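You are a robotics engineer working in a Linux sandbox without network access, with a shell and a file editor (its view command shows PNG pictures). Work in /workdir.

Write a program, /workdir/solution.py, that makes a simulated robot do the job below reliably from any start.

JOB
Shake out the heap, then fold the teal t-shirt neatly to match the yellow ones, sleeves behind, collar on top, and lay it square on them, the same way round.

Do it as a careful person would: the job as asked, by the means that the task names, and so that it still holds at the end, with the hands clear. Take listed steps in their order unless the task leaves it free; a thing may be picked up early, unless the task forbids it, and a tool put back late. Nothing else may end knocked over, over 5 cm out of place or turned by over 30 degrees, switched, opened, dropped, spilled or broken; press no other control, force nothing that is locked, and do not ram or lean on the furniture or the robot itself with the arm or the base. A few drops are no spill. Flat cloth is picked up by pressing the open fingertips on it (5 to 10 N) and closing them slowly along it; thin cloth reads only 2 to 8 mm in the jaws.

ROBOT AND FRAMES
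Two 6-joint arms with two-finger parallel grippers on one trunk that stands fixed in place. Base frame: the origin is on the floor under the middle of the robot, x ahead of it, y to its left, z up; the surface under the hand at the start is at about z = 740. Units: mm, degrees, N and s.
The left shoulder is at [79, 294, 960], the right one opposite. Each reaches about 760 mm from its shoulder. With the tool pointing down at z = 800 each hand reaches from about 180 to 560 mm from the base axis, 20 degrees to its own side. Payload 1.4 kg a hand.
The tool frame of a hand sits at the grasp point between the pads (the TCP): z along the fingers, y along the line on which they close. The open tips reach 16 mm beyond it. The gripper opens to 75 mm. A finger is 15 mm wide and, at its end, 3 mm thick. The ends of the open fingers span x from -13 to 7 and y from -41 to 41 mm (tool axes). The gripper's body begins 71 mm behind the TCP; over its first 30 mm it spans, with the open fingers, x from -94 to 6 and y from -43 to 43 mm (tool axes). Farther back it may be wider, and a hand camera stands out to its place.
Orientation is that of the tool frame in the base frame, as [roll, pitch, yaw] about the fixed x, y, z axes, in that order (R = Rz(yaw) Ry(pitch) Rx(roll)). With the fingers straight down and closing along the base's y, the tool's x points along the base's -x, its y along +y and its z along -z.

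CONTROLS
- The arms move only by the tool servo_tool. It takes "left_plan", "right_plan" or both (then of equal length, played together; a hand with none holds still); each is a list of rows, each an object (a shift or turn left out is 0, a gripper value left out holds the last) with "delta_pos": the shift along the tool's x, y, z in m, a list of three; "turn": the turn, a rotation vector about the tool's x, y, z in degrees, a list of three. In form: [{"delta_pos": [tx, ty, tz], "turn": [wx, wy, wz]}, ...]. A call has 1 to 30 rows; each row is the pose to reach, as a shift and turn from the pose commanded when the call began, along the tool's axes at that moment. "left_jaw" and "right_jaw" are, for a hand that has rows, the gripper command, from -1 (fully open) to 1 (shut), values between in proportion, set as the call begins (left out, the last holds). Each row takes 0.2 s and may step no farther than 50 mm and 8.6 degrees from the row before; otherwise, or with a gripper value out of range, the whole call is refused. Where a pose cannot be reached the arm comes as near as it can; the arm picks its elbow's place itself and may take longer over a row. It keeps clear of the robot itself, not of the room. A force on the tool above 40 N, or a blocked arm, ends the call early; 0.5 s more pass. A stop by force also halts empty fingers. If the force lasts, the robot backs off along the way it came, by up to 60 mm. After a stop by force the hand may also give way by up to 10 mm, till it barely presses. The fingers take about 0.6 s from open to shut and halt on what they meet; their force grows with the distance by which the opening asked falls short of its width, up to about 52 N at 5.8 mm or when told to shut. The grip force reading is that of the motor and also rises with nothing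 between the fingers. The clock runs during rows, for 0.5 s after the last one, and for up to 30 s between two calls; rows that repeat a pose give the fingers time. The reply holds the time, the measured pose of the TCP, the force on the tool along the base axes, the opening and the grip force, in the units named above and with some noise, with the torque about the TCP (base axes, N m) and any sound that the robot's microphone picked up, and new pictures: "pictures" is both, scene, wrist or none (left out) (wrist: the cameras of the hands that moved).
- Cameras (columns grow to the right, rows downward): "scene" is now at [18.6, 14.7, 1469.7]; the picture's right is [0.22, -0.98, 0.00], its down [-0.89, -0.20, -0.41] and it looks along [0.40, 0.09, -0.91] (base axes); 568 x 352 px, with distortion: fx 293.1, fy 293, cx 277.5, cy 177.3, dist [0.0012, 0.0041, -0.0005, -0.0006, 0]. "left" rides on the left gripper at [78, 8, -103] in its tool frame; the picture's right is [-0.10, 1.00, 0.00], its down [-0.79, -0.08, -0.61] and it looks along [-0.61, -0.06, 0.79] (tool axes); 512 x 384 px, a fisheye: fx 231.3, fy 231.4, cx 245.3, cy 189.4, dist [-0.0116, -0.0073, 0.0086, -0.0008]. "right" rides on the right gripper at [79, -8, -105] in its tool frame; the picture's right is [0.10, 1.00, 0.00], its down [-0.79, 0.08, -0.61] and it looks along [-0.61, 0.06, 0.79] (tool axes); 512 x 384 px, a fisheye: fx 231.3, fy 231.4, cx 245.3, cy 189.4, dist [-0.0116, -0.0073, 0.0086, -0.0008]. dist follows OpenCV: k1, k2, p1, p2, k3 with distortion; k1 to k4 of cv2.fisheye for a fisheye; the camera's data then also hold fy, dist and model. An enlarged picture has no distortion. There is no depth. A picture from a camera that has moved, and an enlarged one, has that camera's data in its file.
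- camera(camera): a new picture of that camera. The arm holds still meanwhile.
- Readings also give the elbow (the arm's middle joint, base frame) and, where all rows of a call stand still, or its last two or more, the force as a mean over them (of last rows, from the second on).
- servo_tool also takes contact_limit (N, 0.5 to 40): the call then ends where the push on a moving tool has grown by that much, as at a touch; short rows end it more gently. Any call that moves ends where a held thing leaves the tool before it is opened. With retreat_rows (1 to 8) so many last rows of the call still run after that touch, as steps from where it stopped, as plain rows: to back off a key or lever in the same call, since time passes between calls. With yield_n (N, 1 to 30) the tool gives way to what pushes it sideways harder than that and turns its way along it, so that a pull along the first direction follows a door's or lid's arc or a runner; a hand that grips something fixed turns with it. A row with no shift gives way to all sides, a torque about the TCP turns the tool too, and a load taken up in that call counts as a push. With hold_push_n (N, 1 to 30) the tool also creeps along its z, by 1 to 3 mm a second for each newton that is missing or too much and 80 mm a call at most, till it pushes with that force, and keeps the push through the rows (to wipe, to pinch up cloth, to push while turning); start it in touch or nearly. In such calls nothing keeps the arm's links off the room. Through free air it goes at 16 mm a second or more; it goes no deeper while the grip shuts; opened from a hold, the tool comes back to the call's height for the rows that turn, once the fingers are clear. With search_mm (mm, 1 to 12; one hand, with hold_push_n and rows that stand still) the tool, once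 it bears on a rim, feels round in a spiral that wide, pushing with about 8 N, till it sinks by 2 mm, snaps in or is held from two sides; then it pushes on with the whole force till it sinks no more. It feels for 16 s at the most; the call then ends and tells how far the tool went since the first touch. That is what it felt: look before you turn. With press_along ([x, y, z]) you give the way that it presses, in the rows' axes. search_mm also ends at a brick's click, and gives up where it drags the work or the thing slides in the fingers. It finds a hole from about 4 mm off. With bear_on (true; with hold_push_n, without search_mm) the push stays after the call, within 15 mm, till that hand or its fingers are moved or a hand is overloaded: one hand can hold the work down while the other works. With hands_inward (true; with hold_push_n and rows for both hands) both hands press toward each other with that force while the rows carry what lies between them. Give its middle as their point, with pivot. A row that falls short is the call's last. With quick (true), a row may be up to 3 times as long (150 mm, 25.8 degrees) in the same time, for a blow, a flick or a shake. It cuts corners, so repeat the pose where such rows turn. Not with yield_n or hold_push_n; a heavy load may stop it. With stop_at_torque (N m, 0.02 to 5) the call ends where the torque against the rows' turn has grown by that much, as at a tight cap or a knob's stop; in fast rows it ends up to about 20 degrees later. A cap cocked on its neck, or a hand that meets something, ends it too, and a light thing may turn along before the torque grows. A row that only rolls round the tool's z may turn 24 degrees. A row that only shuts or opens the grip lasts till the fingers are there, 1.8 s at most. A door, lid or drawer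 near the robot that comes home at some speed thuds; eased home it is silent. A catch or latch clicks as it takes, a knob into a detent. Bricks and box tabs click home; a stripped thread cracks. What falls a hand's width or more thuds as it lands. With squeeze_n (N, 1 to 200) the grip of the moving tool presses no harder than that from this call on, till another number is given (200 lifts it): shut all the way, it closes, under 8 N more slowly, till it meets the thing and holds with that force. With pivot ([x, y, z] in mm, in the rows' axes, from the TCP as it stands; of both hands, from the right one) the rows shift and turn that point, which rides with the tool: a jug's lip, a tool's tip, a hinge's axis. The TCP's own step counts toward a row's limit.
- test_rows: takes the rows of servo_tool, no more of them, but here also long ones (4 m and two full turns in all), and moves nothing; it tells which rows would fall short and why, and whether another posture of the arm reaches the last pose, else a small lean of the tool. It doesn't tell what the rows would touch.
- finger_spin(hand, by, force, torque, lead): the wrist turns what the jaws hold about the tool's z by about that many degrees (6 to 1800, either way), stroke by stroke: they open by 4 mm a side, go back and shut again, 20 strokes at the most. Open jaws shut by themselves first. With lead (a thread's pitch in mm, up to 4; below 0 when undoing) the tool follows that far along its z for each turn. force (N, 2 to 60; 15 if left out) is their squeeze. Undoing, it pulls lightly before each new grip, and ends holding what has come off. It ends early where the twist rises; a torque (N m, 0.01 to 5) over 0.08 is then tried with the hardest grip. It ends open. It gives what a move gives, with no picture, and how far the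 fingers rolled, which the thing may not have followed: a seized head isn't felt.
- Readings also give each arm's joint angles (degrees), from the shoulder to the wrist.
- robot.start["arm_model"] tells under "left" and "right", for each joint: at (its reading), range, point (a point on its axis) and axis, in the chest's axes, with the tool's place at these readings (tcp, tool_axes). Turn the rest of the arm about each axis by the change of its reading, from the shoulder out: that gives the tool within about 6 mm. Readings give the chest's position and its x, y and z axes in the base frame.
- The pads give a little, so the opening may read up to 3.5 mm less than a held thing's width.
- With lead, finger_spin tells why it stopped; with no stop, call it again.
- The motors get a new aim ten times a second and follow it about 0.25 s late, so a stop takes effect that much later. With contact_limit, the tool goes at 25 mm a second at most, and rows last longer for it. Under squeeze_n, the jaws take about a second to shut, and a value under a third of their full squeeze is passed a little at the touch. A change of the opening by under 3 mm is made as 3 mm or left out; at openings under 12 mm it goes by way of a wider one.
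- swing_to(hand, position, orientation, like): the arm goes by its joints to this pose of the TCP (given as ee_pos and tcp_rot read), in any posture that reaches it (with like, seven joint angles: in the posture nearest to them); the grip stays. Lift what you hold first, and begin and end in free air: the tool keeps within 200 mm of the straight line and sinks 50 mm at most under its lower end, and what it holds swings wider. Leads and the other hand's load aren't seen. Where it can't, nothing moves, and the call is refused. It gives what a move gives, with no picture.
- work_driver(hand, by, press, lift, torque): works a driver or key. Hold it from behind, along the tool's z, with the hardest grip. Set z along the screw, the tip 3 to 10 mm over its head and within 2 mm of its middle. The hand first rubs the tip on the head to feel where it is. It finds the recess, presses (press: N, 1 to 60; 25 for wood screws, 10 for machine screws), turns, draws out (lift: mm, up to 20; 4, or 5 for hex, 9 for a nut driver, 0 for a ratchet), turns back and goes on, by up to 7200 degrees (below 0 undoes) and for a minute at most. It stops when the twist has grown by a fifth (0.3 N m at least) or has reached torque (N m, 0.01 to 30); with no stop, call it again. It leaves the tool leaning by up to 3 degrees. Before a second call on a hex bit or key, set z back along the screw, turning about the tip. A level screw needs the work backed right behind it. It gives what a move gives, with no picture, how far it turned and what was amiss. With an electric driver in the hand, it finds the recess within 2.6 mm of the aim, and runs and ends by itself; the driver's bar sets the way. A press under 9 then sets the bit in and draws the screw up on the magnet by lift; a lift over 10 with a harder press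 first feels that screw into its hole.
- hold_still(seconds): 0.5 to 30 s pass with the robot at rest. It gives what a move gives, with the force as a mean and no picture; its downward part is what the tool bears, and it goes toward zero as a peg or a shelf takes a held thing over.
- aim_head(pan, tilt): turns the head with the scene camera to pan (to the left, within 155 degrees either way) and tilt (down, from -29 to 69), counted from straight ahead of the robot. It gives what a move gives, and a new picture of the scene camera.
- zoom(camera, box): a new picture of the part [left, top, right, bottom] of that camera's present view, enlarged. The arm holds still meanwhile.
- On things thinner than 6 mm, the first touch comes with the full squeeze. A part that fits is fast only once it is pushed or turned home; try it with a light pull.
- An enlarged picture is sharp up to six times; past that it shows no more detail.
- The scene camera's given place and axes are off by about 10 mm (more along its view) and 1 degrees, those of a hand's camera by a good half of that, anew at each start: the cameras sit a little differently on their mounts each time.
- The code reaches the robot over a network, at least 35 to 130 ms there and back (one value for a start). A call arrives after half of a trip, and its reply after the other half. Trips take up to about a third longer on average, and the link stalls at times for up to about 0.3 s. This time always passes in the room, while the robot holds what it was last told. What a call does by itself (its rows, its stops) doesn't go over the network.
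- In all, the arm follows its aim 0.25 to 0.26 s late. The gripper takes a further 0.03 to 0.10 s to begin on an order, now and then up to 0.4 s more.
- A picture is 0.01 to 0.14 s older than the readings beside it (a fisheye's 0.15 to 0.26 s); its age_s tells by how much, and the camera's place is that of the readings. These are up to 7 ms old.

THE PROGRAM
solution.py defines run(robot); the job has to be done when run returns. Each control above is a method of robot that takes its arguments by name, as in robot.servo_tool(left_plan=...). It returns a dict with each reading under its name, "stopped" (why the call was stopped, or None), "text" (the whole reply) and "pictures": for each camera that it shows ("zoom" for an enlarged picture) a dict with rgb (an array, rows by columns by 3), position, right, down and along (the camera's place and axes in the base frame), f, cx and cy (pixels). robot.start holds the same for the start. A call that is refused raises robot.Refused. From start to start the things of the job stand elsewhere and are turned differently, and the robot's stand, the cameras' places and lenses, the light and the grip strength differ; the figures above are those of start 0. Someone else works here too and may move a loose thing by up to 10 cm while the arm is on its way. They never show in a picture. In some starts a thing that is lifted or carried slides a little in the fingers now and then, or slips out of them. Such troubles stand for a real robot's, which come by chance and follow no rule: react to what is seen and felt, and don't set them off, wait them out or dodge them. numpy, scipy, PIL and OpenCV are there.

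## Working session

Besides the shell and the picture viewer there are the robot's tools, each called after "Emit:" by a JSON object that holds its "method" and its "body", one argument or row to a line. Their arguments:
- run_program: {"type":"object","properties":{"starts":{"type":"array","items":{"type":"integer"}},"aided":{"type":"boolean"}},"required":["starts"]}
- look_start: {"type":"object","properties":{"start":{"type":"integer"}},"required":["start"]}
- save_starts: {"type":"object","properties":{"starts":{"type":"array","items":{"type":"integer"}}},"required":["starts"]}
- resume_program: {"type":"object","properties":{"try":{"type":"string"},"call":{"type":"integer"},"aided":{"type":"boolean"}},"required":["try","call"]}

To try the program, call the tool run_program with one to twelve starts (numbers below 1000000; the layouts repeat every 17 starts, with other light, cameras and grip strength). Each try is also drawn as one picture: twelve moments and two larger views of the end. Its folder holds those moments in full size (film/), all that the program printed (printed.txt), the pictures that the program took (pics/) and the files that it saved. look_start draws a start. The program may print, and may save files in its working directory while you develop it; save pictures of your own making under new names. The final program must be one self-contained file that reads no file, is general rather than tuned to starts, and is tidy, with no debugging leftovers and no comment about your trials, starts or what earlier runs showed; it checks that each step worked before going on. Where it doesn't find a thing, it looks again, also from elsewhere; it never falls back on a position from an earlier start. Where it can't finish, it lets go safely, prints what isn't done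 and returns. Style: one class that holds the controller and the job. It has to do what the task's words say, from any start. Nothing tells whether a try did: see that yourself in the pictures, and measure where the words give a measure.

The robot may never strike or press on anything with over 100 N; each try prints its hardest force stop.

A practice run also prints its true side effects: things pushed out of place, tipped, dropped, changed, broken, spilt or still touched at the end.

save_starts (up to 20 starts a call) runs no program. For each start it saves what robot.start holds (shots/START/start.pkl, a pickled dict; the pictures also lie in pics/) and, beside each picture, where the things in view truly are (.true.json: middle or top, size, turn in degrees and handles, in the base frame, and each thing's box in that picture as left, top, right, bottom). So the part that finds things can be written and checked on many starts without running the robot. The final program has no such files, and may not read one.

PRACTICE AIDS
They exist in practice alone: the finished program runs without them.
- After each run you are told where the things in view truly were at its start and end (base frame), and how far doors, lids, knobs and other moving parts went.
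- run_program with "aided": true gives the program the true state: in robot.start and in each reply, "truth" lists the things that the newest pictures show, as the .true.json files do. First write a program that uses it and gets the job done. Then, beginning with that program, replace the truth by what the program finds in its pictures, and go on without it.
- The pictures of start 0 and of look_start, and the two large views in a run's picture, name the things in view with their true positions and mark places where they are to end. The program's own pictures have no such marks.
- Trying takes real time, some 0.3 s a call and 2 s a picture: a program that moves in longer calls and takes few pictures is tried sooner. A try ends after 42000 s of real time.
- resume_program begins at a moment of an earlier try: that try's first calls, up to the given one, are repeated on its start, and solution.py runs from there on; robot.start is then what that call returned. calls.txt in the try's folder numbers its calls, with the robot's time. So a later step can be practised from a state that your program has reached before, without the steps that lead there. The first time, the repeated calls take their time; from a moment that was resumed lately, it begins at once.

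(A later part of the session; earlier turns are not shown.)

```bash
cd /workdir/f; cat a_base.py b_motion.py
```

```text
"""Shake out the teal t-shirt, fold it like the yellow ones and lay it on them.

Every fold is made by pinching the cloth at the crease, letting it hang and laying it down again.
The shirt is first halved across the waist. The yellow pile is then slid to where both hands reach it,
the shirt is laid on it with both sides tucked under, and the pile is pushed back to its place.
Lengths are in mm and angles in degrees.
"""
import re
from contextlib import suppress

import cv2
import numpy as np
from scipy import ndimage
from scipy.optimize import least_squares
from scipy.spatial.transform import Rotation

HANDS = ("left", "right")
SIDE = {"left": 1, "right": -1}
OTHER = {"left": "right", "right": "left"}
TABLE = 740.0
UP = np.array([0.0, 0.0, 1.0])
AHEAD = np.array([400.0, 80.0])

# The robot's own build: fingertip in the tool frame, base plate, arm links, balls that cover a hand.
TIP = np.array([-3.0, 0.0, 16.0])
SHOULDER = {hand: np.array([60.0, 300.0 * SIDE[hand], 960.0]) for hand in HANDS}
PLATE_BACK, PLATE_FRONT, PLATE_HALF, PLATE_TOP = -78.6, 163.6, 434.1, 856.5
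UPPER_ARM, FOREARM, ELBOW_SET, WRIST_LINK = 264.0, 245.0, 60.0, 74.0
JOINT_GIVE = np.degrees(1 / np.array([80e3, 80e3, 80e3, 40e3, 30e3, 30e3]))  # per N mm
JOINT_PLAY = np.array([0.7, 0.7, 0.7, 2.0, 2.0, 2.0])  # how far the joints may lie from their readings
JOINT_LAGS = np.array([[-0.3, -1.9, -1.4, -1.1, -0.75, -0.8], [0.2, 1.2, 0.9, 1.0, 0.75, 0.8]])  # by friction, each way
HAND_BALLS = np.array(
    [[-44, 0, -115, 32], [78, 0, -103, 22], [44, 0, -116, 12], [0, -22, 0, 6], [0, 22, 0, 6],
     [-28, -25, -40, 12], [-28, 25, -40, 12]]
    + [[x, y, -88, 18] for x in (-76, -44, -12) for y in (-28, 28)], float)
RADII, FIRST_WRIST_BALL = np.r_[[42] * 3, [33] * 9, [36] * 2, HAND_BALLS[:, 3]], 12
YAWS, TILTS, ROLLS = np.arange(-180, 180, 10.0), np.arange(-40, 66, 5.0), np.arange(-60, 61, 10.0)

# The t-shirt's pattern: u runs from the hem to the collar, v across it.
HALF_PATTERN = np.array([[0, 166.5], [262.6, 166.6], [247.8, 203.9], [336.7, 259.9], [348.1, 250.5],
                         [400.2, 159.1], [437.5, 66.2], [449, 54.3], [437.9, 36.8], [432.6, 0]])
PATTERN = np.vstack([HALF_PATTERN, HALF_PATTERN[-2::-1] * [1, -1]])
PRINT = np.array([[279.6, 17.2], [300.7, -23.7], [245.0, 54.3], [243.0, -53.7]])  # the moon and the stars
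MOON_AREA = 2200.0
MIDDLE, AREA = np.array([215.0, 0.0]), cv2.contourArea(PATTERN.astype(np.float32))
HEM_GRIP, WAIST_GRIP, SHOULDER_GRIP = np.array([[20.0, 147.0], [222.0, 150.0], [390.0, 135.0]])

# The outline of a folded t-shirt on the pile about its middle, and half its length and width.
HALF_PILE = np.array([[-114, 70], [-100, 83], [0, 89], [75, 91], [86, 80], [89, 62], [98, 50], [90, 25], [88, 0.0]])
PILE = np.vstack([HALF_PILE, HALF_PILE[-2::-1] * [1, -1]])
PILE_HALF = np.array([114.5, 94.5])
CLOTH, PILE_HEIGHT, STACK_HEIGHT = 2.0, 42.0, 52.0  # heights of the open shirt, the pile, and the shirt's rim on it

# The outline (across, down) of the shirt when it hangs from one point.
CONE = np.array([[0, 0], [60, 150], [90, 300], [100, 450], [0, 555], [-100, 450], [-90, 300], [-60, 150]], float)
# The way of the grips over the pile: to its left, over its top, and how much of the twist and the lead is left.
TO_AND_FRO = [(110, 330, 1), (88, 280, 1), (-30, 221, 1), (-150, 180, 1), (-102, 158, 0.9), (-40, 126, 0.6),
              (12, 86, 0.3), (52, 40, 0.1), (74, 10, 0)]
TWIST, LAST_TWIST, LEAD, STRETCH = 17, 3, -17, 2.5
SIDE_CREASE, FAR_GRIP, SHOULDER_LINE = 100, 400, 427  # v of the side creases, u of the far grip and the far edge
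MOST_SLANT, MOST_BEND = 7, 0.33  # of a push: against the side that it bears on, and its turn per mm
MOST_LIFTS, LIFTS_TO_REFOLD, MOST_GOES = 32, 8, 10

# The grid on which the table is seen from above.
CELL = 1.5
MAP = np.stack(np.meshgrid(np.arange(100, 820, CELL), np.arange(-480, 800, CELL), indexing="ij"), -1)


def unit(angle):
    return np.stack([np.cos(np.radians(angle)), np.sin(np.radians(angle))], -1)


def heading(vector):
    return np.degrees(np.arctan2(vector[..., 1], vector[..., 0]))


def length_of(vector):
    return np.linalg.norm(vector, axis=-1)


def wrap(angle, period=360.0):
    return (angle + period / 2) % period - period / 2


def axes_of(angle):
    return np.stack([unit(angle), unit(angle + 90)], 1)


def at(xy, height):
    """The points that lie so high over the table."""
    xy = np.asarray(xy, float)
    return np.concatenate([xy, np.full((*xy.shape[:-1], 1), TABLE + height)], -1)


def to_base(pose, points):
    """Pattern coordinates to the base frame. A pose is the middle's x and y, the heading and two stretches (%)."""
    return (np.asarray(points, float) - MIDDLE) * (1 + pose[3:] / 100) @ axes_of(pose[2]).T + pose[:2]


def to_pattern(pose, points):
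    return to_own(pose, points) / (1 + pose[3:] / 100) + MIDDLE


def to_own(pose, points):
    return (np.asarray(points, float) - pose[:2]) @ axes_of(pose[2])


def amiss(pile, goal):
    """How far a pile's place and heading are from a goal, in one figure."""
    return np.hypot(length_of(pile[..., :2] - goal[:2]), 1.6 * wrap(pile[..., 2] - goal[2]))


def cramped(pile):
    """How far the robot's base plate reaches into the room that a t-shirt on the pile needs."""
    edge = PLATE_FRONT + 1j * (PLATE_HALF - np.arange(0, 200, 40))
    own = (edge - (pile[..., :2] @ [1, 1j])[..., None]) * np.exp(-1j * np.radians(pile[..., 2:]))
    return np.minimum(PILE_HALF[0] + 14 - np.abs(own.real), PILE_HALF[1] + 25 - np.abs(own.imag)).max(-1).clip(0)


def pushed(pile, push):
    """Where a push takes the pile. A push is its direction in the pile's axes, its slant, length and turn."""
    side, slant, length, turn = np.moveaxis(push, -1, 0)
    shift = unit(pile[..., 2] + side + slant + turn / 2) * length[..., None]
    return pile + np.stack(np.broadcast_arrays(shift[..., 0], shift[..., 1], turn), -1)


def outside(polygon, points):
    """How far points lie outside a clockwise polygon; below zero inside."""
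    edges = np.roll(polygon, -1, 0) - polygon
    offsets = points[:, None] - polygon
    share = np.clip((offsets * edges).sum(-1) / (edges * edges).sum(-1), 0, 1)
    distance = length_of(offsets - share[..., None] * edges).min(1)
    above = offsets[..., 1] > 0
    cross = edges[:, 0] * offsets[..., 1] - edges[:, 1] * offsets[..., 0]
    crossings = (above != np.roll(above, -1, 1)) & ((cross > 0) == above)
    return np.where(crossings.sum(1) % 2, -distance, distance)


def along_outline(polygon, spacing):
    ends = zip(polygon, np.roll(polygon, -1, 0))
    return np.vstack([np.linspace(a, b, max(round(length_of(b - a) / spacing), 1), endpoint=False) for a, b in ends])


def orient(yaw=0.0, tilt=0.0, roll=0.0):
    """Fingers down, their tips leaning by tilt toward yaw. Without roll they close level."""
    angles = np.stack(np.broadcast_arrays(yaw, -np.asarray(tilt, float), roll), -1)
    return Rotation.from_euler("ZYX", angles, degrees=True).as_matrix() @ np.diag([-1.0, 1.0, -1.0])


def posture(hand, tip, rot):
    """For many hand orientations: the room left to the joints' ends, balls that cover the arm, the joints' axes."""
    tcp, x, z, base = tip - rot @ TIP, rot[..., 0], rot[..., 2], SHOULDER[hand]
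    wrist = tcp - 44.0 * x - 166.3 * z
    out = (wrist - base) * [1, 1, 0] / length_of((wrist - base)[:, :2])[:, None]

    def link(angle):
        return out * np.sin(angle)[:, None] + UP * np.cos(angle)[:, None]

    pitch = np.arctan2((z * out).sum(1), z[:, 2]) % (2 * np.pi)
    fourth = wrist - WRIST_LINK * link(pitch)
    shoulder = base + 20.0 * out
    ahead, height = ((fourth - shoulder) * out).sum(1), fourth[:, 2] - base[2]
    span, fore = np.hypot(ahead, height), np.hypot(FOREARM, ELBOW_SET)
    bend = np.arccos(np.clip((span**2 - UPPER_ARM**2 - fore**2) / (2 * UPPER_ARM * fore), -1, 1))
    q2 = np.arctan2(ahead, height) - np.arctan2(fore * np.sin(bend), UPPER_ARM + fore * np.cos(bend))
    q3 = bend + np.arctan2(ELBOW_SET, FOREARM)
    level, under = np.cross(UP, out), link(pitch + np.pi / 2)
    q5 = np.arcsin(np.clip((z * level).sum(1), -1, 1))
    q6 = np.arctan2((np.cross(under, x) * z).sum(1), (under * x).sum(1))
    joints = np.degrees([q2, q3, pitch - q2 - q3, q5, q6])
    room = np.min([(UPPER_ARM + fore - 7 - span) / 2, 100 - np.abs(joints[0] - 15), 172 - joints[1],
                   87 - np.abs(joints[2]), 82 - np.abs(joints[3]), 110 - np.abs(joints[4])], axis=0)
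    elbow = shoulder + UPPER_ARM * link(q2)
    balls = [shoulder + (elbow - shoulder) * s for s in (0.6, 0.8, 1.0)]
    bracket = elbow + ELBOW_SET * link(q2 + q3 - np.pi / 2)
    balls += [bracket + (fourth - bracket) * s for s in (0.05, 0.25, 0.45)]
    balls += [elbow + (fourth - elbow) * s for s in np.linspace(0.16, 1, 6)]
    balls += [wrist, wrist - 60.0 * under]
    on_hand = tcp[:, None] + np.einsum("nij,kj->nki", rot, HAND_BALLS[:, :3])
    axes = [(base, UP), (shoulder, level), (elbow, level), (fourth, level), (wrist, under), (wrist, z)]
    return room, np.concatenate([np.stack(balls, 1), on_hand], 1), axes


def jacobian(hand, tip, rot):
    """How the fingertips shift and turn for one degree of each joint."""
    axes = posture(hand, tip, rot[None])[2]
    return np.stack([np.append(np.radians(np.cross(axis, tip - point)), axis) for point, axis in axes], 1)


def error_model(hand, tip, rot):
    """How the joints' offsets show in the fingertips' true pose; in their height the wrist's counts twice."""
    model = jacobian(hand, tip, rot)
    model[2, 3] *= 2
    return model


def with_joints_turned(hand, pose, angles):
    motion = jacobian(hand, *pose) @ angles
    return pose[0] + motion[:3], Rotation.from_rotvec(motion[3:], degrees=True).as_matrix() @ pose[1]


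def joint_turns(hand, start, end):
    """The turns of the joints that lead from one pose to another close by."""
    motion = np.r_[end[0] - start[0], Rotation.from_matrix(end[1] @ start[1].T).as_rotvec(degrees=True)]
    return np.linalg.lstsq(jacobian(hand, *start), motion, rcond=None)[0]


def way(tip, yaw, yaw_play=None, tilt=0.0, tilt_play=25.0, roll_play=25.0, period=180.0, roll=0.0):
    """A point of a fingertip's track, with the wished orientation and how far it may stray.

    yaw is the direction of the ridge of cloth between the fingers, either way round.
    """
    def wish(yaws, tilts, rolls):
        lean = roll * np.where(np.abs(yaws) < 90, 1, -1)
        cost = ((tilts - tilt) / tilt_play) ** 2 + ((rolls - lean) / roll_play) ** 2
        return cost if yaw_play is None else cost + (wrap(yaws, period) / yaw_play) ** 2

    return np.asarray(tip, float), yaw, wish


def part(poses, start, stop):
    return {hand: route[start:stop] for hand, route in poses.items()}


def mounted(picture, mount):
    """The picture with its camera's true place and axes; mount is the camera's error on its mount."""
    axes = np.stack([picture["right"], picture["down"], picture["along"]], 1)
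    return picture | {"eye": picture["position"] + axes @ mount[3:],
                      "axes": axes @ Rotation.from_rotvec(mount[:3], degrees=True).as_matrix()}


def project(view, points):
    x, y, z = np.moveaxis((np.asarray(points, float) - view["eye"]) @ view["axes"], -1, 0)
    k = view.get("dist")
    if view.get("model") == "fisheye":
        r = np.hypot(x, y) + 1e-9
        t = np.arctan2(r, z)
        gain = t * np.polyval([k[3], k[2], k[1], k[0], 1], t * t) / r
        x, y = x * gain, y * gain
    else:
        x, y = x / np.maximum(z, 1), y / np.maximum(z, 1)
        if k is not None:
            r = np.minimum(x * x + y * y, 4)
            gain = np.polyval([k[4], k[1], k[0], 1], r)
            x, y = (x * gain + 2 * k[2] * x * y + k[3] * (r + 2 * x * x),
                    y * gain + 2 * k[3] * x * y + k[2] * (r + 2 * y * y))
    return np.stack([view["f"] * x + view["cx"], view.get("fy", view["f"]) * y + view["cy"]], -1)


def sample(view, points):
    """The colours seen at a grid of points; black outside the picture."""
    pixels = project(view, points).astype(np.float32)
    return cv2.remap(view["rgb"], pixels[..., 0], pixels[..., 1], cv2.INTER_LINEAR)


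def fisheye_rays(view, pixels):
    """The directions in which a hand's camera sees these pixels."""
    angles = np.linspace(0, 1.5, 150)
    flat = (pixels - np.array([view["cx"], view["cy"]])) / [view["f"], view["fy"]]
    radius = length_of(flat) + 1e-9
    angle = np.interp(radius, angles * np.polyval([*view["dist"][::-1], 1], angles**2), angles)
    return np.c_[flat * (np.sin(angle) / radius)[:, None], np.cos(angle)] @ view["axes"].T


def teal(rgb):
    colour = cv2.GaussianBlur(rgb.astype(np.float32), (0, 0), 0.7) + 4
    return ((colour[..., 1] + colour[..., 2]) / 2 - colour[..., 0]) / colour.mean(-1) > 0.35


def yellow(rgb):
    red, green, blue = np.moveaxis(cv2.GaussianBlur(rgb.astype(np.float32), (0, 0), 0.7) + 4, -1, 0)
    return (green > 1.7 * blue) & (red > green) & (red < 1.7 * green) & (red > 40)


def largest(mask):
    count, labels, stats, _ = cv2.connectedComponentsWithStats(mask.astype(np.uint8))
    return labels == 1 + stats[1:, cv2.CC_STAT_AREA].argmax() if count > 1 else np.zeros(mask.shape, bool)


def area_of(cells):
    return cells.sum() * CELL**2


def rim_of(cells, hidden):
    """The points of a patch's outline on the map, but for those where it runs out of sight."""
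    contours = cv2.findContours(cells.astype(np.uint8), cv2.RETR_EXTERNAL, cv2.CHAIN_APPROX_NONE)[0]
    rim = max(contours, key=len)[::3, 0, ::-1]
    return MAP[tuple(rim[~ndimage.binary_dilation(hidden, iterations=4)[tuple(rim.T)]].T)]


def read_map(values, points):
    cells = np.moveaxis((np.asarray(points) - MAP[0, 0]) / CELL, -1, 0)
    return ndimage.map_coordinates(values, cells, order=1, mode="nearest")


class ShirtFolder:
    """The controller and the job. A step that goes wrong raises RuntimeError, and the job takes it up anew."""

    def __init__(self, robot):
        self.robot = robot
        self.reply = robot.start
        self.command = {hand: self.measured(hand) for hand in HANDS}
        self.adrift = set()  # hands whose last command was cut short
        self.holding = set()
        self.offsets = {hand: np.zeros(6) for hand in HANDS}  # where the joints are against their readings
        self.lags = JOINT_LAGS  # of the left arm, as last felt
        self.mounts = {camera: np.zeros(6) for camera in ("scene", *HANDS)}
        self.head = mounted(robot.start["pictures"]["scene"], self.mounts["scene"])
        self.table_axes, self.table_near, self.table_far, self.table_right = np.eye(2), 170.0, 620.0, -100.0
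        self.rim_distance = None  # how far each cell of the map lay outside the cloth when it was last seen
        self.bare = self.hidden = None  # the cells that were then seen to be free of it, and those out of sight
        self.stack = None  # the outline of the t-shirt about the pile's middle, once it lies there
        self.pile = self.home = None  # the pile's x, y and heading, now and where it belongs
        self.let_go_at = np.zeros(2)
        self.lifts = 0
        self.faults = ["the t-shirt is not folded"]

    # ------------------------------------------------------------------ motion

    def measured(self, hand):
        rot = Rotation.from_euler("xyz", self.reply[hand + "_tcp_rot"], degrees=True).as_matrix()
        return np.array(self.reply[hand + "_ee_pos"], float) + rot @ TIP, rot

    def error(self, hand, tip, rot):
        """How far the fingertips truly lie from where the arm reads them in this pose."""
        return error_model(hand, tip, rot)[:3] @ self.offsets[hand]

    def as_read(self, hand, poses):
        return [(tip - self.error(hand, tip, rot), rot) for tip, rot in poses]

    def give(self, hand, force):
        """The shift and turn that must be commanded beyond a touch for the soft arm to press down so hard."""
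        model = jacobian(hand, *self.measured(hand))
        motion = model @ (JOINT_GIVE * np.degrees(model[2]) * -force)
        return motion[:3], Rotation.from_rotvec(motion[3:], degrees=True).as_matrix()

    def rows(self, hand, poses):
        tip, rot = self.command[hand]
        return [{"delta_pos": (rot.T @ (p - r @ TIP - tip + rot @ TIP) / 1000).tolist(),
                 "turn": Rotation.from_matrix(rot.T @ r).as_rotvec(degrees=True).tolist()} for p, r in poses]

    def play(self, paths, opening=None, **options):
        """Send one pose a row; fails where an arm was stopped or fell well short."""
        done, count = 0, len(next(iter(paths.values())))
        while done < count:
            call, last = dict(options), min(done + 30, count)
            for hand, poses in paths.items():
                call[hand + "_plan"] = self.rows(hand, poses[done:last])
                if opening is not None:
                    call[hand + "_jaw"] = 1 - min(opening, 75) / 37.5
            self.reply = self.robot.servo_tool(**call)
            stopped, text = self.reply["stopped"], self.reply["text"]
            if stopped or "out of reach" in text:
                self.adrift.update(paths)
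                short = re.findall(r"out of reach.*?row (\d+).*?short by ([\d.]+) mm and ([\d.]+) deg", text)
                if stopped or not short or max(float(value) for found in short for value in found[1:]) > 15:
                    self.command.update({hand: self.measured(hand) for hand in paths})
                    raise RuntimeError(stopped or "a hand could not reach its place")
                last = done + int(short[0][0])
            self.command.update({hand: poses[last - 1] for hand, poses in paths.items()})
            done = last

    def move(self, routes, step=46.0, rest=0, **options):
        """Take the hands together through their poses, in rows of at most step mm."""
        paths, last = {hand: [] for hand in routes}, {hand: self.command[hand] for hand in routes}
        for goals in zip(*routes.values()):
            goals = dict(zip(routes, goals))
            turns = {hand: Rotation.from_matrix(goals[hand][1] @ last[hand][1].T).as_rotvec() for hand in routes}
            count = 1
            for hand in routes:
                angle = length_of(turns[hand])
                reach = length_of(goals[hand][0] - last[hand][0]) + 16.5 * angle
                count = max(count, int(np.ceil(max(reach / step, np.degrees(angle) / 8.2))))
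            for hand in routes:
                tip, rot = last[hand]
                for share in np.arange(1, count + 1) / count:
                    turn = Rotation.from_rotvec(turns[hand] * share).as_matrix()
                    paths[hand].append((tip + (goals[hand][0] - tip) * share, turn @ rot))
            last = goals
        self.play({hand: paths[hand] + [last[hand]] * rest for hand in routes}, **options)

    def glide(self, goal):
        """Take the left fingertips exactly to a pose: each joint's command leads by the lag that friction causes."""
        start = self.measured("left")
        goal = goal[0] - self.error("left", *goal), with_joints_turned("left", goal, -self.offsets["left"])[1]
        forward = (1 + np.tanh(joint_turns("left", start, goal) / 0.3)) / 2
        lead = self.lags[0] * (1 - forward) + self.lags[1] * forward
        self.move({"left": [with_joints_turned("left", pose, lead) for pose in (start, goal)]}, step=16)
        end = self.measured("left")
        felt = np.clip(joint_turns("left", end, self.command["left"]), JOINT_LAGS - 0.8, JOINT_LAGS + 0.8)
        self.lags = np.where(joint_turns("left", start, end) * [[-1], [1]] > 0.5, felt, self.lags)

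    def jaws(self, hands, opening, **options):
        self.play({hand: [self.command[hand]] for hand in hands}, opening, **options)

    def holds(self, hand):
        return 1.4 < self.reply[hand + "_width"] < 28

    def shadows(self, hand, tip, rot, height):
        """The discs, at a height over the table, that an arm hides from the head: their middles and radii."""
        eye, balls = self.head["eye"], posture(hand, tip, rot[None])[1][0]
        scale = (eye[2] - TABLE - height) / np.maximum(eye[2] - balls[:, 2], 50)
        return eye[:2] + (balls[:, :2] - eye[:2]) * scale[:, None], RADII * scale

    def resting_place(self, hand, watched=None):
        """Where the hand waits: aside, or wherever its arm hides the least of a watched spot from the head."""
        places = [(310, 490 * SIDE[hand], 970)]
        if watched is None or hand == "right":
            return np.array(places[0], float)
        places += [(250, 570, 980), (350, 200, 990), (330, 80, 990), (280, -20, 960)]

        def hides(place):
            middles, radii = self.shadows(hand, place, orient(heading(place - SHOULDER[hand]), 15), PILE_HEIGHT)
            return np.maximum(170 - length_of(middles - watched) + radii, 0).sum()

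        return min(np.array(places, float), key=hides)

    def rest_track(self, hand, tip, yaw, watched=None):
        """From tip out to the hand's resting place."""
        place = self.resting_place(hand, watched)
        middle = np.r_[max((tip[0] + place[0]) / 2, 280), (tip[1] + place[1]) / 2, max(tip[2], 920)]
        return [way(middle, yaw, tilt=15), way(place, yaw, tilt=15)]

    def park(self, watched=None, hands=HANDS):
        """Lift the hands and take them aside, and take up exact commands again after a stop."""
        tracks = {}
        for hand in hands:
            tip = self.command[hand][0]
            if length_of(self.resting_place(hand, watched) - tip) > 25:
                lifted = np.r_[max(tip[0], 215), tip[1], max(tip[2], min(tip[2] + 100, 900))]
                tracks[hand] = [way(lifted, 0), *self.rest_track(hand, tip, 0, watched)]
        if tracks:
            self.move(self.plan(tracks)[0])
        for hand in sorted(self.adrift.intersection(hands)):
            tip, rot = self.command[hand]
            angles = Rotation.from_matrix(rot).as_euler("xyz", degrees=True).tolist()
            self.adrift.discard(hand)
            self.reply = self.robot.swing_to(hand=hand, position=(tip - rot @ TIP).tolist(), orientation=angles)

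    # ------------------------------------------------------------------ planning

    def clearance(self, balls):
        """How far each posture keeps from the table, the wall, the side counter and the robot's base."""
        (x, y, z), radii = np.moveaxis(balls[:, FIRST_WRIST_BALL:], -1, 0), RADII[FIRST_WRIST_BALL:]
        plate = np.hypot(np.maximum(x - PLATE_FRONT, 0), np.maximum(z - PLATE_TOP, 0))
        column = np.hypot(np.hypot(x - 60, np.abs(y) - 300), np.maximum(z - 980, 0)) - 68
        depth = balls[..., :2] @ self.table_axes[:, 0]
        counter = np.max([depth[:, FIRST_WRIST_BALL:] - self.table_near, 380 - y, z - 925], axis=0)
        floor = np.where(radii > 15, z - TABLE, np.inf)
        near = (np.min([plate, column, counter, floor], axis=0) - radii).min(1)
        return np.minimum(near, (self.table_far + 5 - depth - RADII).min(1))

    def plan(self, tracks, apart=30):
        """Choose the hands' orientations along tracks of way() points; returns the poses and a cost.

        A dynamic programme over a grid of orientations keeps each hand near its wishes, within
        reach and clear of the room; the hands are planned in turn to keep the arms apart.
        """
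        grid = np.stack(np.meshgrid(YAWS, TILTS, ROLLS, indexing="ij"), -1)
        shape, grid = grid.shape[:3], grid.reshape(-1, 3)
        rots = orient(*grid.T)
        steps = [(wrap(angles[:, None] - angles) / 14) ** 2 for angles in (YAWS, TILTS, ROLLS)]
        layers = {hand: [] for hand in tracks}
        for hand, track in tracks.items():
            for tip, yaw, wish in track:
                keep = np.nonzero(wish(*grid.T) < 60)[0]
                rot = Rotation.from_euler("z", yaw, degrees=True).as_matrix() @ rots[keep]
                room, balls, _ = posture(hand, tip, rot)
                cost = wish(*grid[keep].T) + 20 * np.maximum(2 - room, 0) + 0.3 * np.maximum(7 - room, 0)
                if not layers[hand]:
                    turn = np.arccos(np.clip(((rot * self.command[hand][1]).sum((1, 2)) - 1) / 2, -1, 1))
                    cost += (np.degrees(turn) / 20) ** 2
                good = cost < cost.min() + 120
                keep, rot, balls, cost = keep[good], rot[good], balls[good], cost[good]
                cost += 4 * np.maximum(10 - self.clearance(balls), 0)
                layers[hand].append((keep, rot, balls.astype(np.float32), cost))

        def solve(hand, others, weight):
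            total, history = np.zeros(shape), []
            for (keep, _, balls, cost), other in zip(layers[hand], others):
                for axis, step in enumerate(steps):
                    total = np.moveaxis((np.moveaxis(total, axis, -1)[..., None] + step).min(-2), -1, axis)
                here = total.ravel()[keep] + cost
                live = np.nonzero(here < here.min() + 150)[0]
                if other is not None:
                    flat = balls[live].reshape(-1, 3)
                    square = (flat**2).sum(1)[:, None] + (other**2).sum(1) - 2 * flat @ other.T
                    gap = (np.sqrt(np.maximum(square, 0)) - RADII).min(1).reshape(len(live), -1) - RADII
                    here[live] += weight * np.maximum(apart - gap.min(1), 0)
                total = np.full(shape, 1e9)
                total.ravel()[keep[live]] = here[live]
                history.append(total.ravel())
            picks = [history[-1].argmin()]
            for earlier in history[-2::-1]:
                i, j, k = np.unravel_index(picks[0], shape)
                change = steps[0][i][:, None, None] + steps[1][j][:, None] + steps[2][k]
                picks.insert(0, (earlier + change.ravel()).argmin())
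            return [np.searchsorted(layer[0], pick) for layer, pick in zip(layers[hand], picks)], history[-1].min()

        count = len(next(iter(tracks.values())))
        bodies = {hand: [None if hand in tracks else posture(hand, tip, rot[None])[1][0]] * count
                  for hand, (tip, rot) in self.command.items()}
        poses, costs = {}, {}
        for weight in (0.1, 0.6, 3.0) if len(tracks) > 1 else (3.0,):
            for hand in tracks:
                picks, costs[hand] = solve(hand, bodies[OTHER[hand]], weight)
                bodies[hand] = [layer[2][i] for layer, i in zip(layers[hand], picks)]
                poses[hand] = [(point[0], layer[1][i]) for point, layer, i in zip(tracks[hand], layers[hand], picks)]
        return poses, sum(costs.values())

    def approach(self, hand, track):
        """The track with three points before it that lead down to its first."""
        first, yaw, wish = track[0]
        over = np.r_[max(first[0], 215), first[1], first[2] + 100]
        middle = np.maximum((self.command[hand][0] + over) / 2, [260, -np.inf, 900])
        return [way(middle, yaw, tilt=10), way(over, yaw), (first + 40 * UP, yaw, wish), *track]

    def retreat(self, hand, track):
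        """The track with three points after it that lead up and aside."""
        last, yaw, _ = track[-1]
        clear = np.r_[max(last[0], 215), last[1], last[2] + 70]
        return [*track, way(clear, yaw), *self.rest_track(hand, clear, yaw)]

    def plan_visit(self, tracks):
        return self.plan({hand: self.retreat(hand, self.approach(hand, track)) for hand, track in tracks.items()})
```

```bash
cd /workdir/f; cat c_see.py
```

```text
    # ------------------------------------------------------------------ seeing

    def calibrate_head(self):
        """Find how the head camera sits on its mount from the edges of the robot's own base plate."""
        corners = np.array([[PLATE_FRONT, -PLATE_HALF, PLATE_TOP], [PLATE_FRONT, PLATE_HALF, PLATE_TOP],
                            [PLATE_BACK, PLATE_HALF, PLATE_TOP], [PLATE_BACK, -PLATE_HALF, PLATE_TOP]])
        sides = [(corners[i], corners[(i + 1) % 4], n) for i, n in enumerate((90, 40, 90, 40))]
        rim = np.vstack([np.linspace(a, b, n + 2)[1:-1] for a, b, n in sides])
        forward = np.vstack([np.tile((b - a) / length_of(b - a), (n, 1)) for a, b, n in sides])

        def edge_points(view, reach):
            pixels = project(view, rim)
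            along = project(view, rim + forward) - pixels
            normal = along[:, ::-1] * [-1, 1] / length_of(along)[:, None]
            offsets = np.arange(-reach - 3, reach + 3.1, 0.25)
            probe = (pixels[:, None] + normal[:, None] * offsets[:, None]).astype(np.float32)
            green = cv2.GaussianBlur(view["rgb"][..., 1].astype(np.float32), (0, 0), 0.7)
            line = cv2.remap(green, probe[..., 0], probe[..., 1], cv2.INTER_CUBIC, borderMode=cv2.BORDER_REPLICATE)
            rise = (line[:, 16:-8] - line[:, 8:-16]) * (line[:, 24:] > 1.5 * line[:, :-24] + 10)
            best = rise.argmax(1)
            found = pixels + normal * offsets[12 + best][:, None]
            good = (rise.max(1) > 12) & (best > 0) & (best < rise.shape[1] - 1)
            good &= ((found > 5) & (found < np.array(green.shape[::-1]) - 6)).all(1)
            return view, rim[good], found[good], normal[good]

        def misfit(mount, seen):
            gaps = [((project(mounted(view, mount), points) - found) * normal).sum(1)
                    for view, points, found, normal in seen]
            return np.concatenate(gaps + [0.3 * mount / [1, 1, 1, 10, 10, 15]])

        pictures = []
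        for glances in (((-35, 64), (45, 64), (8, 69)), ((-60, 69), (70, 69), (0, 69))):
            for pan, tilt in glances:
                self.reply = self.robot.aim_head(pan=pan, tilt=tilt)
                pictures.append(self.reply["pictures"]["scene"])
            mount = np.zeros(6)
            for reach in (26, 12, 5, 2):
                seen = [edge_points(mounted(picture, mount), reach) for picture in pictures]
                fit = least_squares(misfit, mount, args=(seen,), loss="cauchy", f_scale=reach / 6,
                                    x_scale=[1, 1, 1, 10, 10, 10])
                mount = fit.x
            if (np.abs(fit.fun) < 0.7).sum() >= 120:
                self.mounts["scene"], self.head = mount, mounted(pictures[-1], mount)
                return
        raise RuntimeError("the base plate was not seen well enough to calibrate the head camera")

    def calibrate_hand(self, hand):
        """Find how a hand's camera sits on its mount from where it sees the open fingertips."""
        picture, (tip, rot) = self.robot.camera(camera=hand)["pictures"][hand], self.measured(hand)
        half = self.reply[hand + "_width"] / 2 + 1.5
        corners = np.array([tip + rot @ [10.0, side * half, -1.0] for side in (-1, 1)])
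        shade = np.log(picture["rgb"].max(-1).astype(np.float32) + 10)
        found = []
        for side, (u, v) in zip((-1, 1), project(mounted(picture, np.zeros(6)), corners).astype(int)):
            wedge = np.array([[-2, 0], [2, 0], [15, 18], [-4.5, 18]]) * [side, 1] + [16, 8]
            pattern = cv2.fillPoly(np.ones((25 * 4, 33 * 4), np.float32), [np.int32(wedge * 4 + 2)], 0)
            pattern = cv2.GaussianBlur(cv2.resize(pattern, (33, 25), interpolation=cv2.INTER_AREA), (0, 0), 0.7)
            score = cv2.matchTemplate(shade[v - 45:v + 55, u - 50:u + 50], pattern, cv2.TM_CCOEFF_NORMED)
            if score.max() < 0.7:
                return
            peak = np.maximum(score - score.max() + 0.02, 0)
            found.append(np.array(ndimage.center_of_mass(peak))[::-1] + [u - 50 + 16, v - 45 + 8])

        def misfit(mount):
            gaps = project(mounted(picture, mount), corners) - found
            return np.r_[gaps.ravel(), 0.5 * mount / [0.6, 0.6, 0.6, 6, 6, 6]]

        fit = least_squares(misfit, np.zeros(6))
        if fit.cost < 4:
            self.mounts[hand] = fit.x

    def find_table(self):
        """The table's far, right and near edges, as offsets along its own axes."""
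        depths, sides = np.arange(60.0, 860, 2), np.arange(-520.0, 560, 2)

        def slopes(angle):
            flat = np.stack(np.meshgrid(depths, sides, indexing="ij"), -1) @ axes_of(angle).T
            colour = sample(self.head, at(flat, 0)).astype(np.float32) + 1
            bare = (colour.min(-1) > 0.62 * colour.max(-1)) & (colour.max(-1) > 40) & (flat[..., 0] > 195)
            bare = cv2.erode(bare.astype(np.uint8), np.ones((9, 9), np.uint8))
            gray = cv2.GaussianBlur(np.log(colour[..., 0]), (0, 0), 1.0)
            return bare, [np.clip(slope, -0.015, 0.015) * bare for slope in np.gradient(gray)]

        def far_edge(angle):
            darker = -slopes(angle)[1][0][:, sides > -200].mean(1) * (depths > 520)
            return darker.max(), angle, depths[darker.argmax()]

        angle = max(far_edge(a) for a in np.arange(-30, 31, 2.0))[1]
        _, angle, self.table_far = max(far_edge(a) for a in angle + np.arange(-1.5, 1.6, 0.5))
        self.table_axes, (bare, (deeper, leftward)) = axes_of(angle), slopes(angle)
        top = (depths > self.table_far - 380) & (depths < self.table_far - 10)
        self.table_right = sides[(leftward[top].mean(0) * (sides < 50)).argmax()]
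        within = sides > self.table_right
        front = np.abs(deeper[:, within]).sum(1) / (bare[:, within].sum(1) + 60)
        front *= (depths < self.table_far - 480) & (depths > self.table_far - 540)
        self.table_near = depths[front.argmax()] if front.max() > 0.004 else self.table_far - 520

    def on_table(self):
        depth, side = np.moveaxis(MAP @ self.table_axes, -1, 0)
        return (depth > self.table_near - 30) & (depth < self.table_far + 5) & (side > self.table_right - 60)

    def face(self, spot):
        """Turn the head to a spot on the table."""
        tilt = np.degrees(np.arctan2(self.head["eye"][2] - TABLE, length_of(spot)))
        self.reply = self.robot.aim_head(pan=round(heading(spot)), tilt=round(min(tilt + 4, 69)))
        self.head = mounted(self.reply["pictures"]["scene"], self.mounts["scene"])

    def cloth_cells(self, rgb):
        return ndimage.binary_fill_holes(largest(teal(rgb) & self.on_table()))

    def pile_cells(self, rgb):
        return ndimage.binary_fill_holes(largest(yellow(rgb) & self.on_table() & ~self.cloth_cells(rgb)))

    def search(self, name, cells_of, height, spot):
        """The cells of the map that show a thing; the head looks at the spot first, then all over the table."""
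        for index, place in enumerate((spot, np.array([330.0, 520.0]), np.array([400.0, -200.0]))):
            if index:
                self.park(place)
            self.face(place)
            cells = cells_of(sample(self.head, at(MAP, height)))
            if area_of(cells) > 5000:
                return cells
        raise RuntimeError(f"the {name} is not in view")

    def enlarge(self, points):
        """An enlarged picture from the head camera that shows these points."""
        pixels, size = project(self.head, points), np.array(self.head["rgb"].shape[1::-1])
        low, high = np.clip(pixels.min(0), 0, size - 20), np.clip(pixels.max(0), 20, size)
        reply = self.robot.zoom(camera="scene", box=[int(edge) for edge in (*low, *high)])
        return mounted(reply["pictures"]["zoom"], self.mounts["scene"])

    def hidden_cells(self, height):
        """The cells of the map that the base plate and the left arm hide from the head."""
        eye = self.head["eye"]
        over = MAP + (eye[:2] - MAP) * (PLATE_TOP - TABLE - height) / (eye[2] - TABLE - height)
        hidden = (over[..., 0] < PLATE_FRONT + 3) & (np.abs(over[..., 1]) < PLATE_HALF + 3)
        for middle, radius in zip(*self.shadows("left", *self.command["left"], height)):
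            hidden |= length_of(MAP - middle) < radius
        return hidden

    def top_view(self, low, high, height):
        """The table between two corners as seen from above, on the map's grid, and which cells are hidden."""
        view = self.enlarge(at([(x, y) for x in (low[0], high[0]) for y in (low[1], high[1])], height))
        rgb = sample(view, at(MAP, height))
        return rgb, self.hidden_cells(height) | (rgb.max(-1) == 0)

    def see_cloth(self, height=CLOTH, spot=AHEAD):
        """The teal cloth from above: its colours, its cells and the points of its visible outline."""
        rough = MAP[self.search("teal t-shirt", self.cloth_cells, height, spot)]
        if rough[:, 1].max() > 430:
            self.park(rough.mean(0))
            rough = MAP[self.search("teal t-shirt", self.cloth_cells, height, rough.mean(0))]
        rgb, hidden = self.top_view(rough.min(0) - 25, rough.max(0) + 25, height)
        cells = ndimage.binary_dilation(self.cloth_cells(rgb), np.ones((3, 3)))
        if area_of(cells & ~hidden) < 3000:
            raise RuntimeError("the teal t-shirt is hidden")
        self.rim_distance = CELL * (ndimage.distance_transform_edt(~cells) - ndimage.distance_transform_edt(cells))
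        self.hidden = ndimage.binary_dilation(self.hidden_cells(height), iterations=4)
        self.bare = (self.rim_distance > 12) & self.on_table() & ~self.hidden
        return rgb, cells, rim_of(cells, hidden | (MAP @ self.table_axes[:, 1] < self.table_right + 10))

    @staticmethod
    def find_print(rgb, cells):
        """The pose of the shirt's chest by its print, and the marks that were seen (pattern, base); or None."""
        inner = ndimage.binary_erosion(cells, iterations=3)
        moon = largest(yellow(rgb) & inner)
        if area_of(moon) < 0.5 * MOON_AREA:
            return None
        red = rgb[..., 0].astype(float)
        white = (red > 2.2 * np.median(red[inner]) + 15) & inner & ~ndimage.binary_dilation(moon, iterations=2)
        labels, count = ndimage.label(white)
        stars = np.array([MAP[labels == i].mean(0) for i in range(1, count + 1) if 45 < area_of(labels == i) < 450])
        centre, marks = MAP[moon].mean(0), None
        for star in stars:
            angle = heading(star - centre) - heading(PRINT[1] - PRINT[0])
            gaps = length_of((centre + (PRINT[1:] - PRINT[0]) @ axes_of(angle).T)[:, None] - stars)
            seen = gaps.min(1) < 14
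            if seen[0] and seen.sum() > (1 if marks is None else len(marks[0]) - 1):
                marks = PRINT[np.r_[True, seen]], np.vstack([centre, stars[gaps.argmin(1)[seen]]])
        if marks is None:
            return None
        own, found = ((points - points.mean(0)) @ [1, 1j] for points in marks)
        angle = np.angle(np.vdot(own, found), deg=True)
        return np.r_[marks[1].mean(0) + axes_of(angle) @ (MIDDLE - marks[0].mean(0)), angle, 0, 0], marks

    def match_outline(self):
        """The pose in which the most of the pattern's outline runs along the cloth's."""
        def features(distance):
            near = np.exp(-((distance / 12) ** 2)) / (4 * CELL)
            return np.dstack([*(near * slope for slope in np.gradient(distance)), 0.35 * (distance < 0)])

        cloth = np.pad(features(self.rim_distance[::4, ::4]), ((52, 52), (52, 52), (0, 0))).astype(np.float32)
        grid = np.stack(np.meshgrid(*[np.arange(-52, 53) * 4 * CELL] * 2, indexing="ij"), -1)
        matches = []
        for angle in range(-180, 180, 5):
            distance = outside(PATTERN, grid.reshape(-1, 2) @ axes_of(angle) + MIDDLE).reshape(grid.shape[:2])
            score = cv2.matchTemplate(cloth, features(distance).astype(np.float32), cv2.TM_CCORR)
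            matches.append((score.max(), *MAP[::4, ::4].reshape(-1, 2)[score.argmax()], angle, 0, 0))
        return np.array(max(matches)[1:])

    @staticmethod
    def fit_shirt(rim, pose, marks=None, halved=False):
        """Fit the pattern to the outline and to the marks of the print.

        Returns the pose, how far each point of the outline lies outside the pattern and, for a
        halved shirt, the crease's u at the right and the left edge of the chest.
        """
        own, found = np.zeros((2, 0, 2)) if marks is None else marks
        start = np.r_[pose, [np.percentile(to_pattern(pose, rim)[:, 0], 10)] * (2 if halved else 0)]

        def gaps(values):
            points = to_pattern(values[:5], rim)
            beyond = outside(PATTERN, points)
            if halved:
                crease = values[5] + (values[6] - values[5]) * (points[:, 1] / PILE_HALF[1] + 1) / 2
                beyond = np.maximum(beyond, crease - points[:, 0])
            return beyond

        def misfit(values, scale):
            return np.r_[np.arctan(gaps(values) / scale) * (40 / len(rim)) ** 0.5, values[3:5] / 2.5,
                         (to_base(values[:5], own) - found).ravel() / 2.5, (values[5:] - start[5:]) / 100]

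        values = start
        for scale in (12.0, 4.0):
            values = least_squares(misfit, values, args=(scale,)).x
        return values[:5], gaps(values), values[5:]

    def locate(self, hand):
        """How the fingertips truly lie against their reading: a shift and a turn, or None if it can't be told.

        The cloth's outline in the hand's picture is matched to the head camera's last map of it.
        """
        view, tip = mounted(self.reply["pictures"][hand], self.mounts[hand]), self.measured(hand)[0]
        cloth = ndimage.binary_fill_holes(ndimage.binary_opening(teal(view["rgb"]), np.ones((5, 5))))
        red = cv2.GaussianBlur(view["rgb"][..., 0].astype(np.float32), (0, 0), 0.8)
        rows, columns = (index[::3] for index in np.nonzero(cloth & ~ndimage.binary_erosion(cloth)))
        if len(rows) < 40:
            return None
        slopes = np.gradient(cv2.GaussianBlur(cloth.astype(np.float32), (0, 0), 2))
        inward = np.stack([slope[rows, columns] for slope in slopes[::-1]], 1)
        inward /= length_of(inward)[:, None] + 1e-6
        pixels, offsets = np.c_[columns, rows], np.arange(-3, 6.1, 0.5)
        probe = (pixels[:, None] - inward[:, None] * offsets[:, None]).astype(np.float32)
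        line = cv2.remap(red, probe[..., 0], probe[..., 1], cv2.INTER_LINEAR)
        rise = np.maximum(np.gradient(line, axis=1), 0) ** 2 + 1e-6
        pixels = pixels - inward * ((rise * offsets).sum(1) / rise.sum(1))[:, None]
        rays = fisheye_rays(view, pixels[line[:, -1] > 1.5 * line[:, 0] + 25])
        rays = rays[rays[:, 2] < -0.25]
        if len(rays) < 40:
            return None

        def gaps(error):
            turn = Rotation.from_rotvec(error[3:], degrees=True)
            eye, seen = tip + error[:3] + turn.apply(view["eye"] - tip), turn.apply(rays)
            reach = (TABLE + CLOTH - eye[2]) / np.minimum(seen[:, 2], -0.05)
            return read_map(self.rim_distance, eye[:2] + seen[:, :2] * reach[:, None]) / (1 + (reach / 300) ** 2)

        def misfit(error, scale):
            return np.r_[np.arctan(gaps(error) / scale) * (30 / len(rays)) ** 0.5, error / [7, 7, 4, 2.5, 2.5, 3]]

        error = np.zeros(6)
        for scale in (8.0, 3.0, 1.5):
            error = least_squares(misfit, error, args=(scale,), x_scale=[3, 3, 3, 1, 1, 1]).x
        return error if (np.abs(gaps(error)) < 2.5).mean() > 0.4 and length_of(error[:3]) < 30 else None
```

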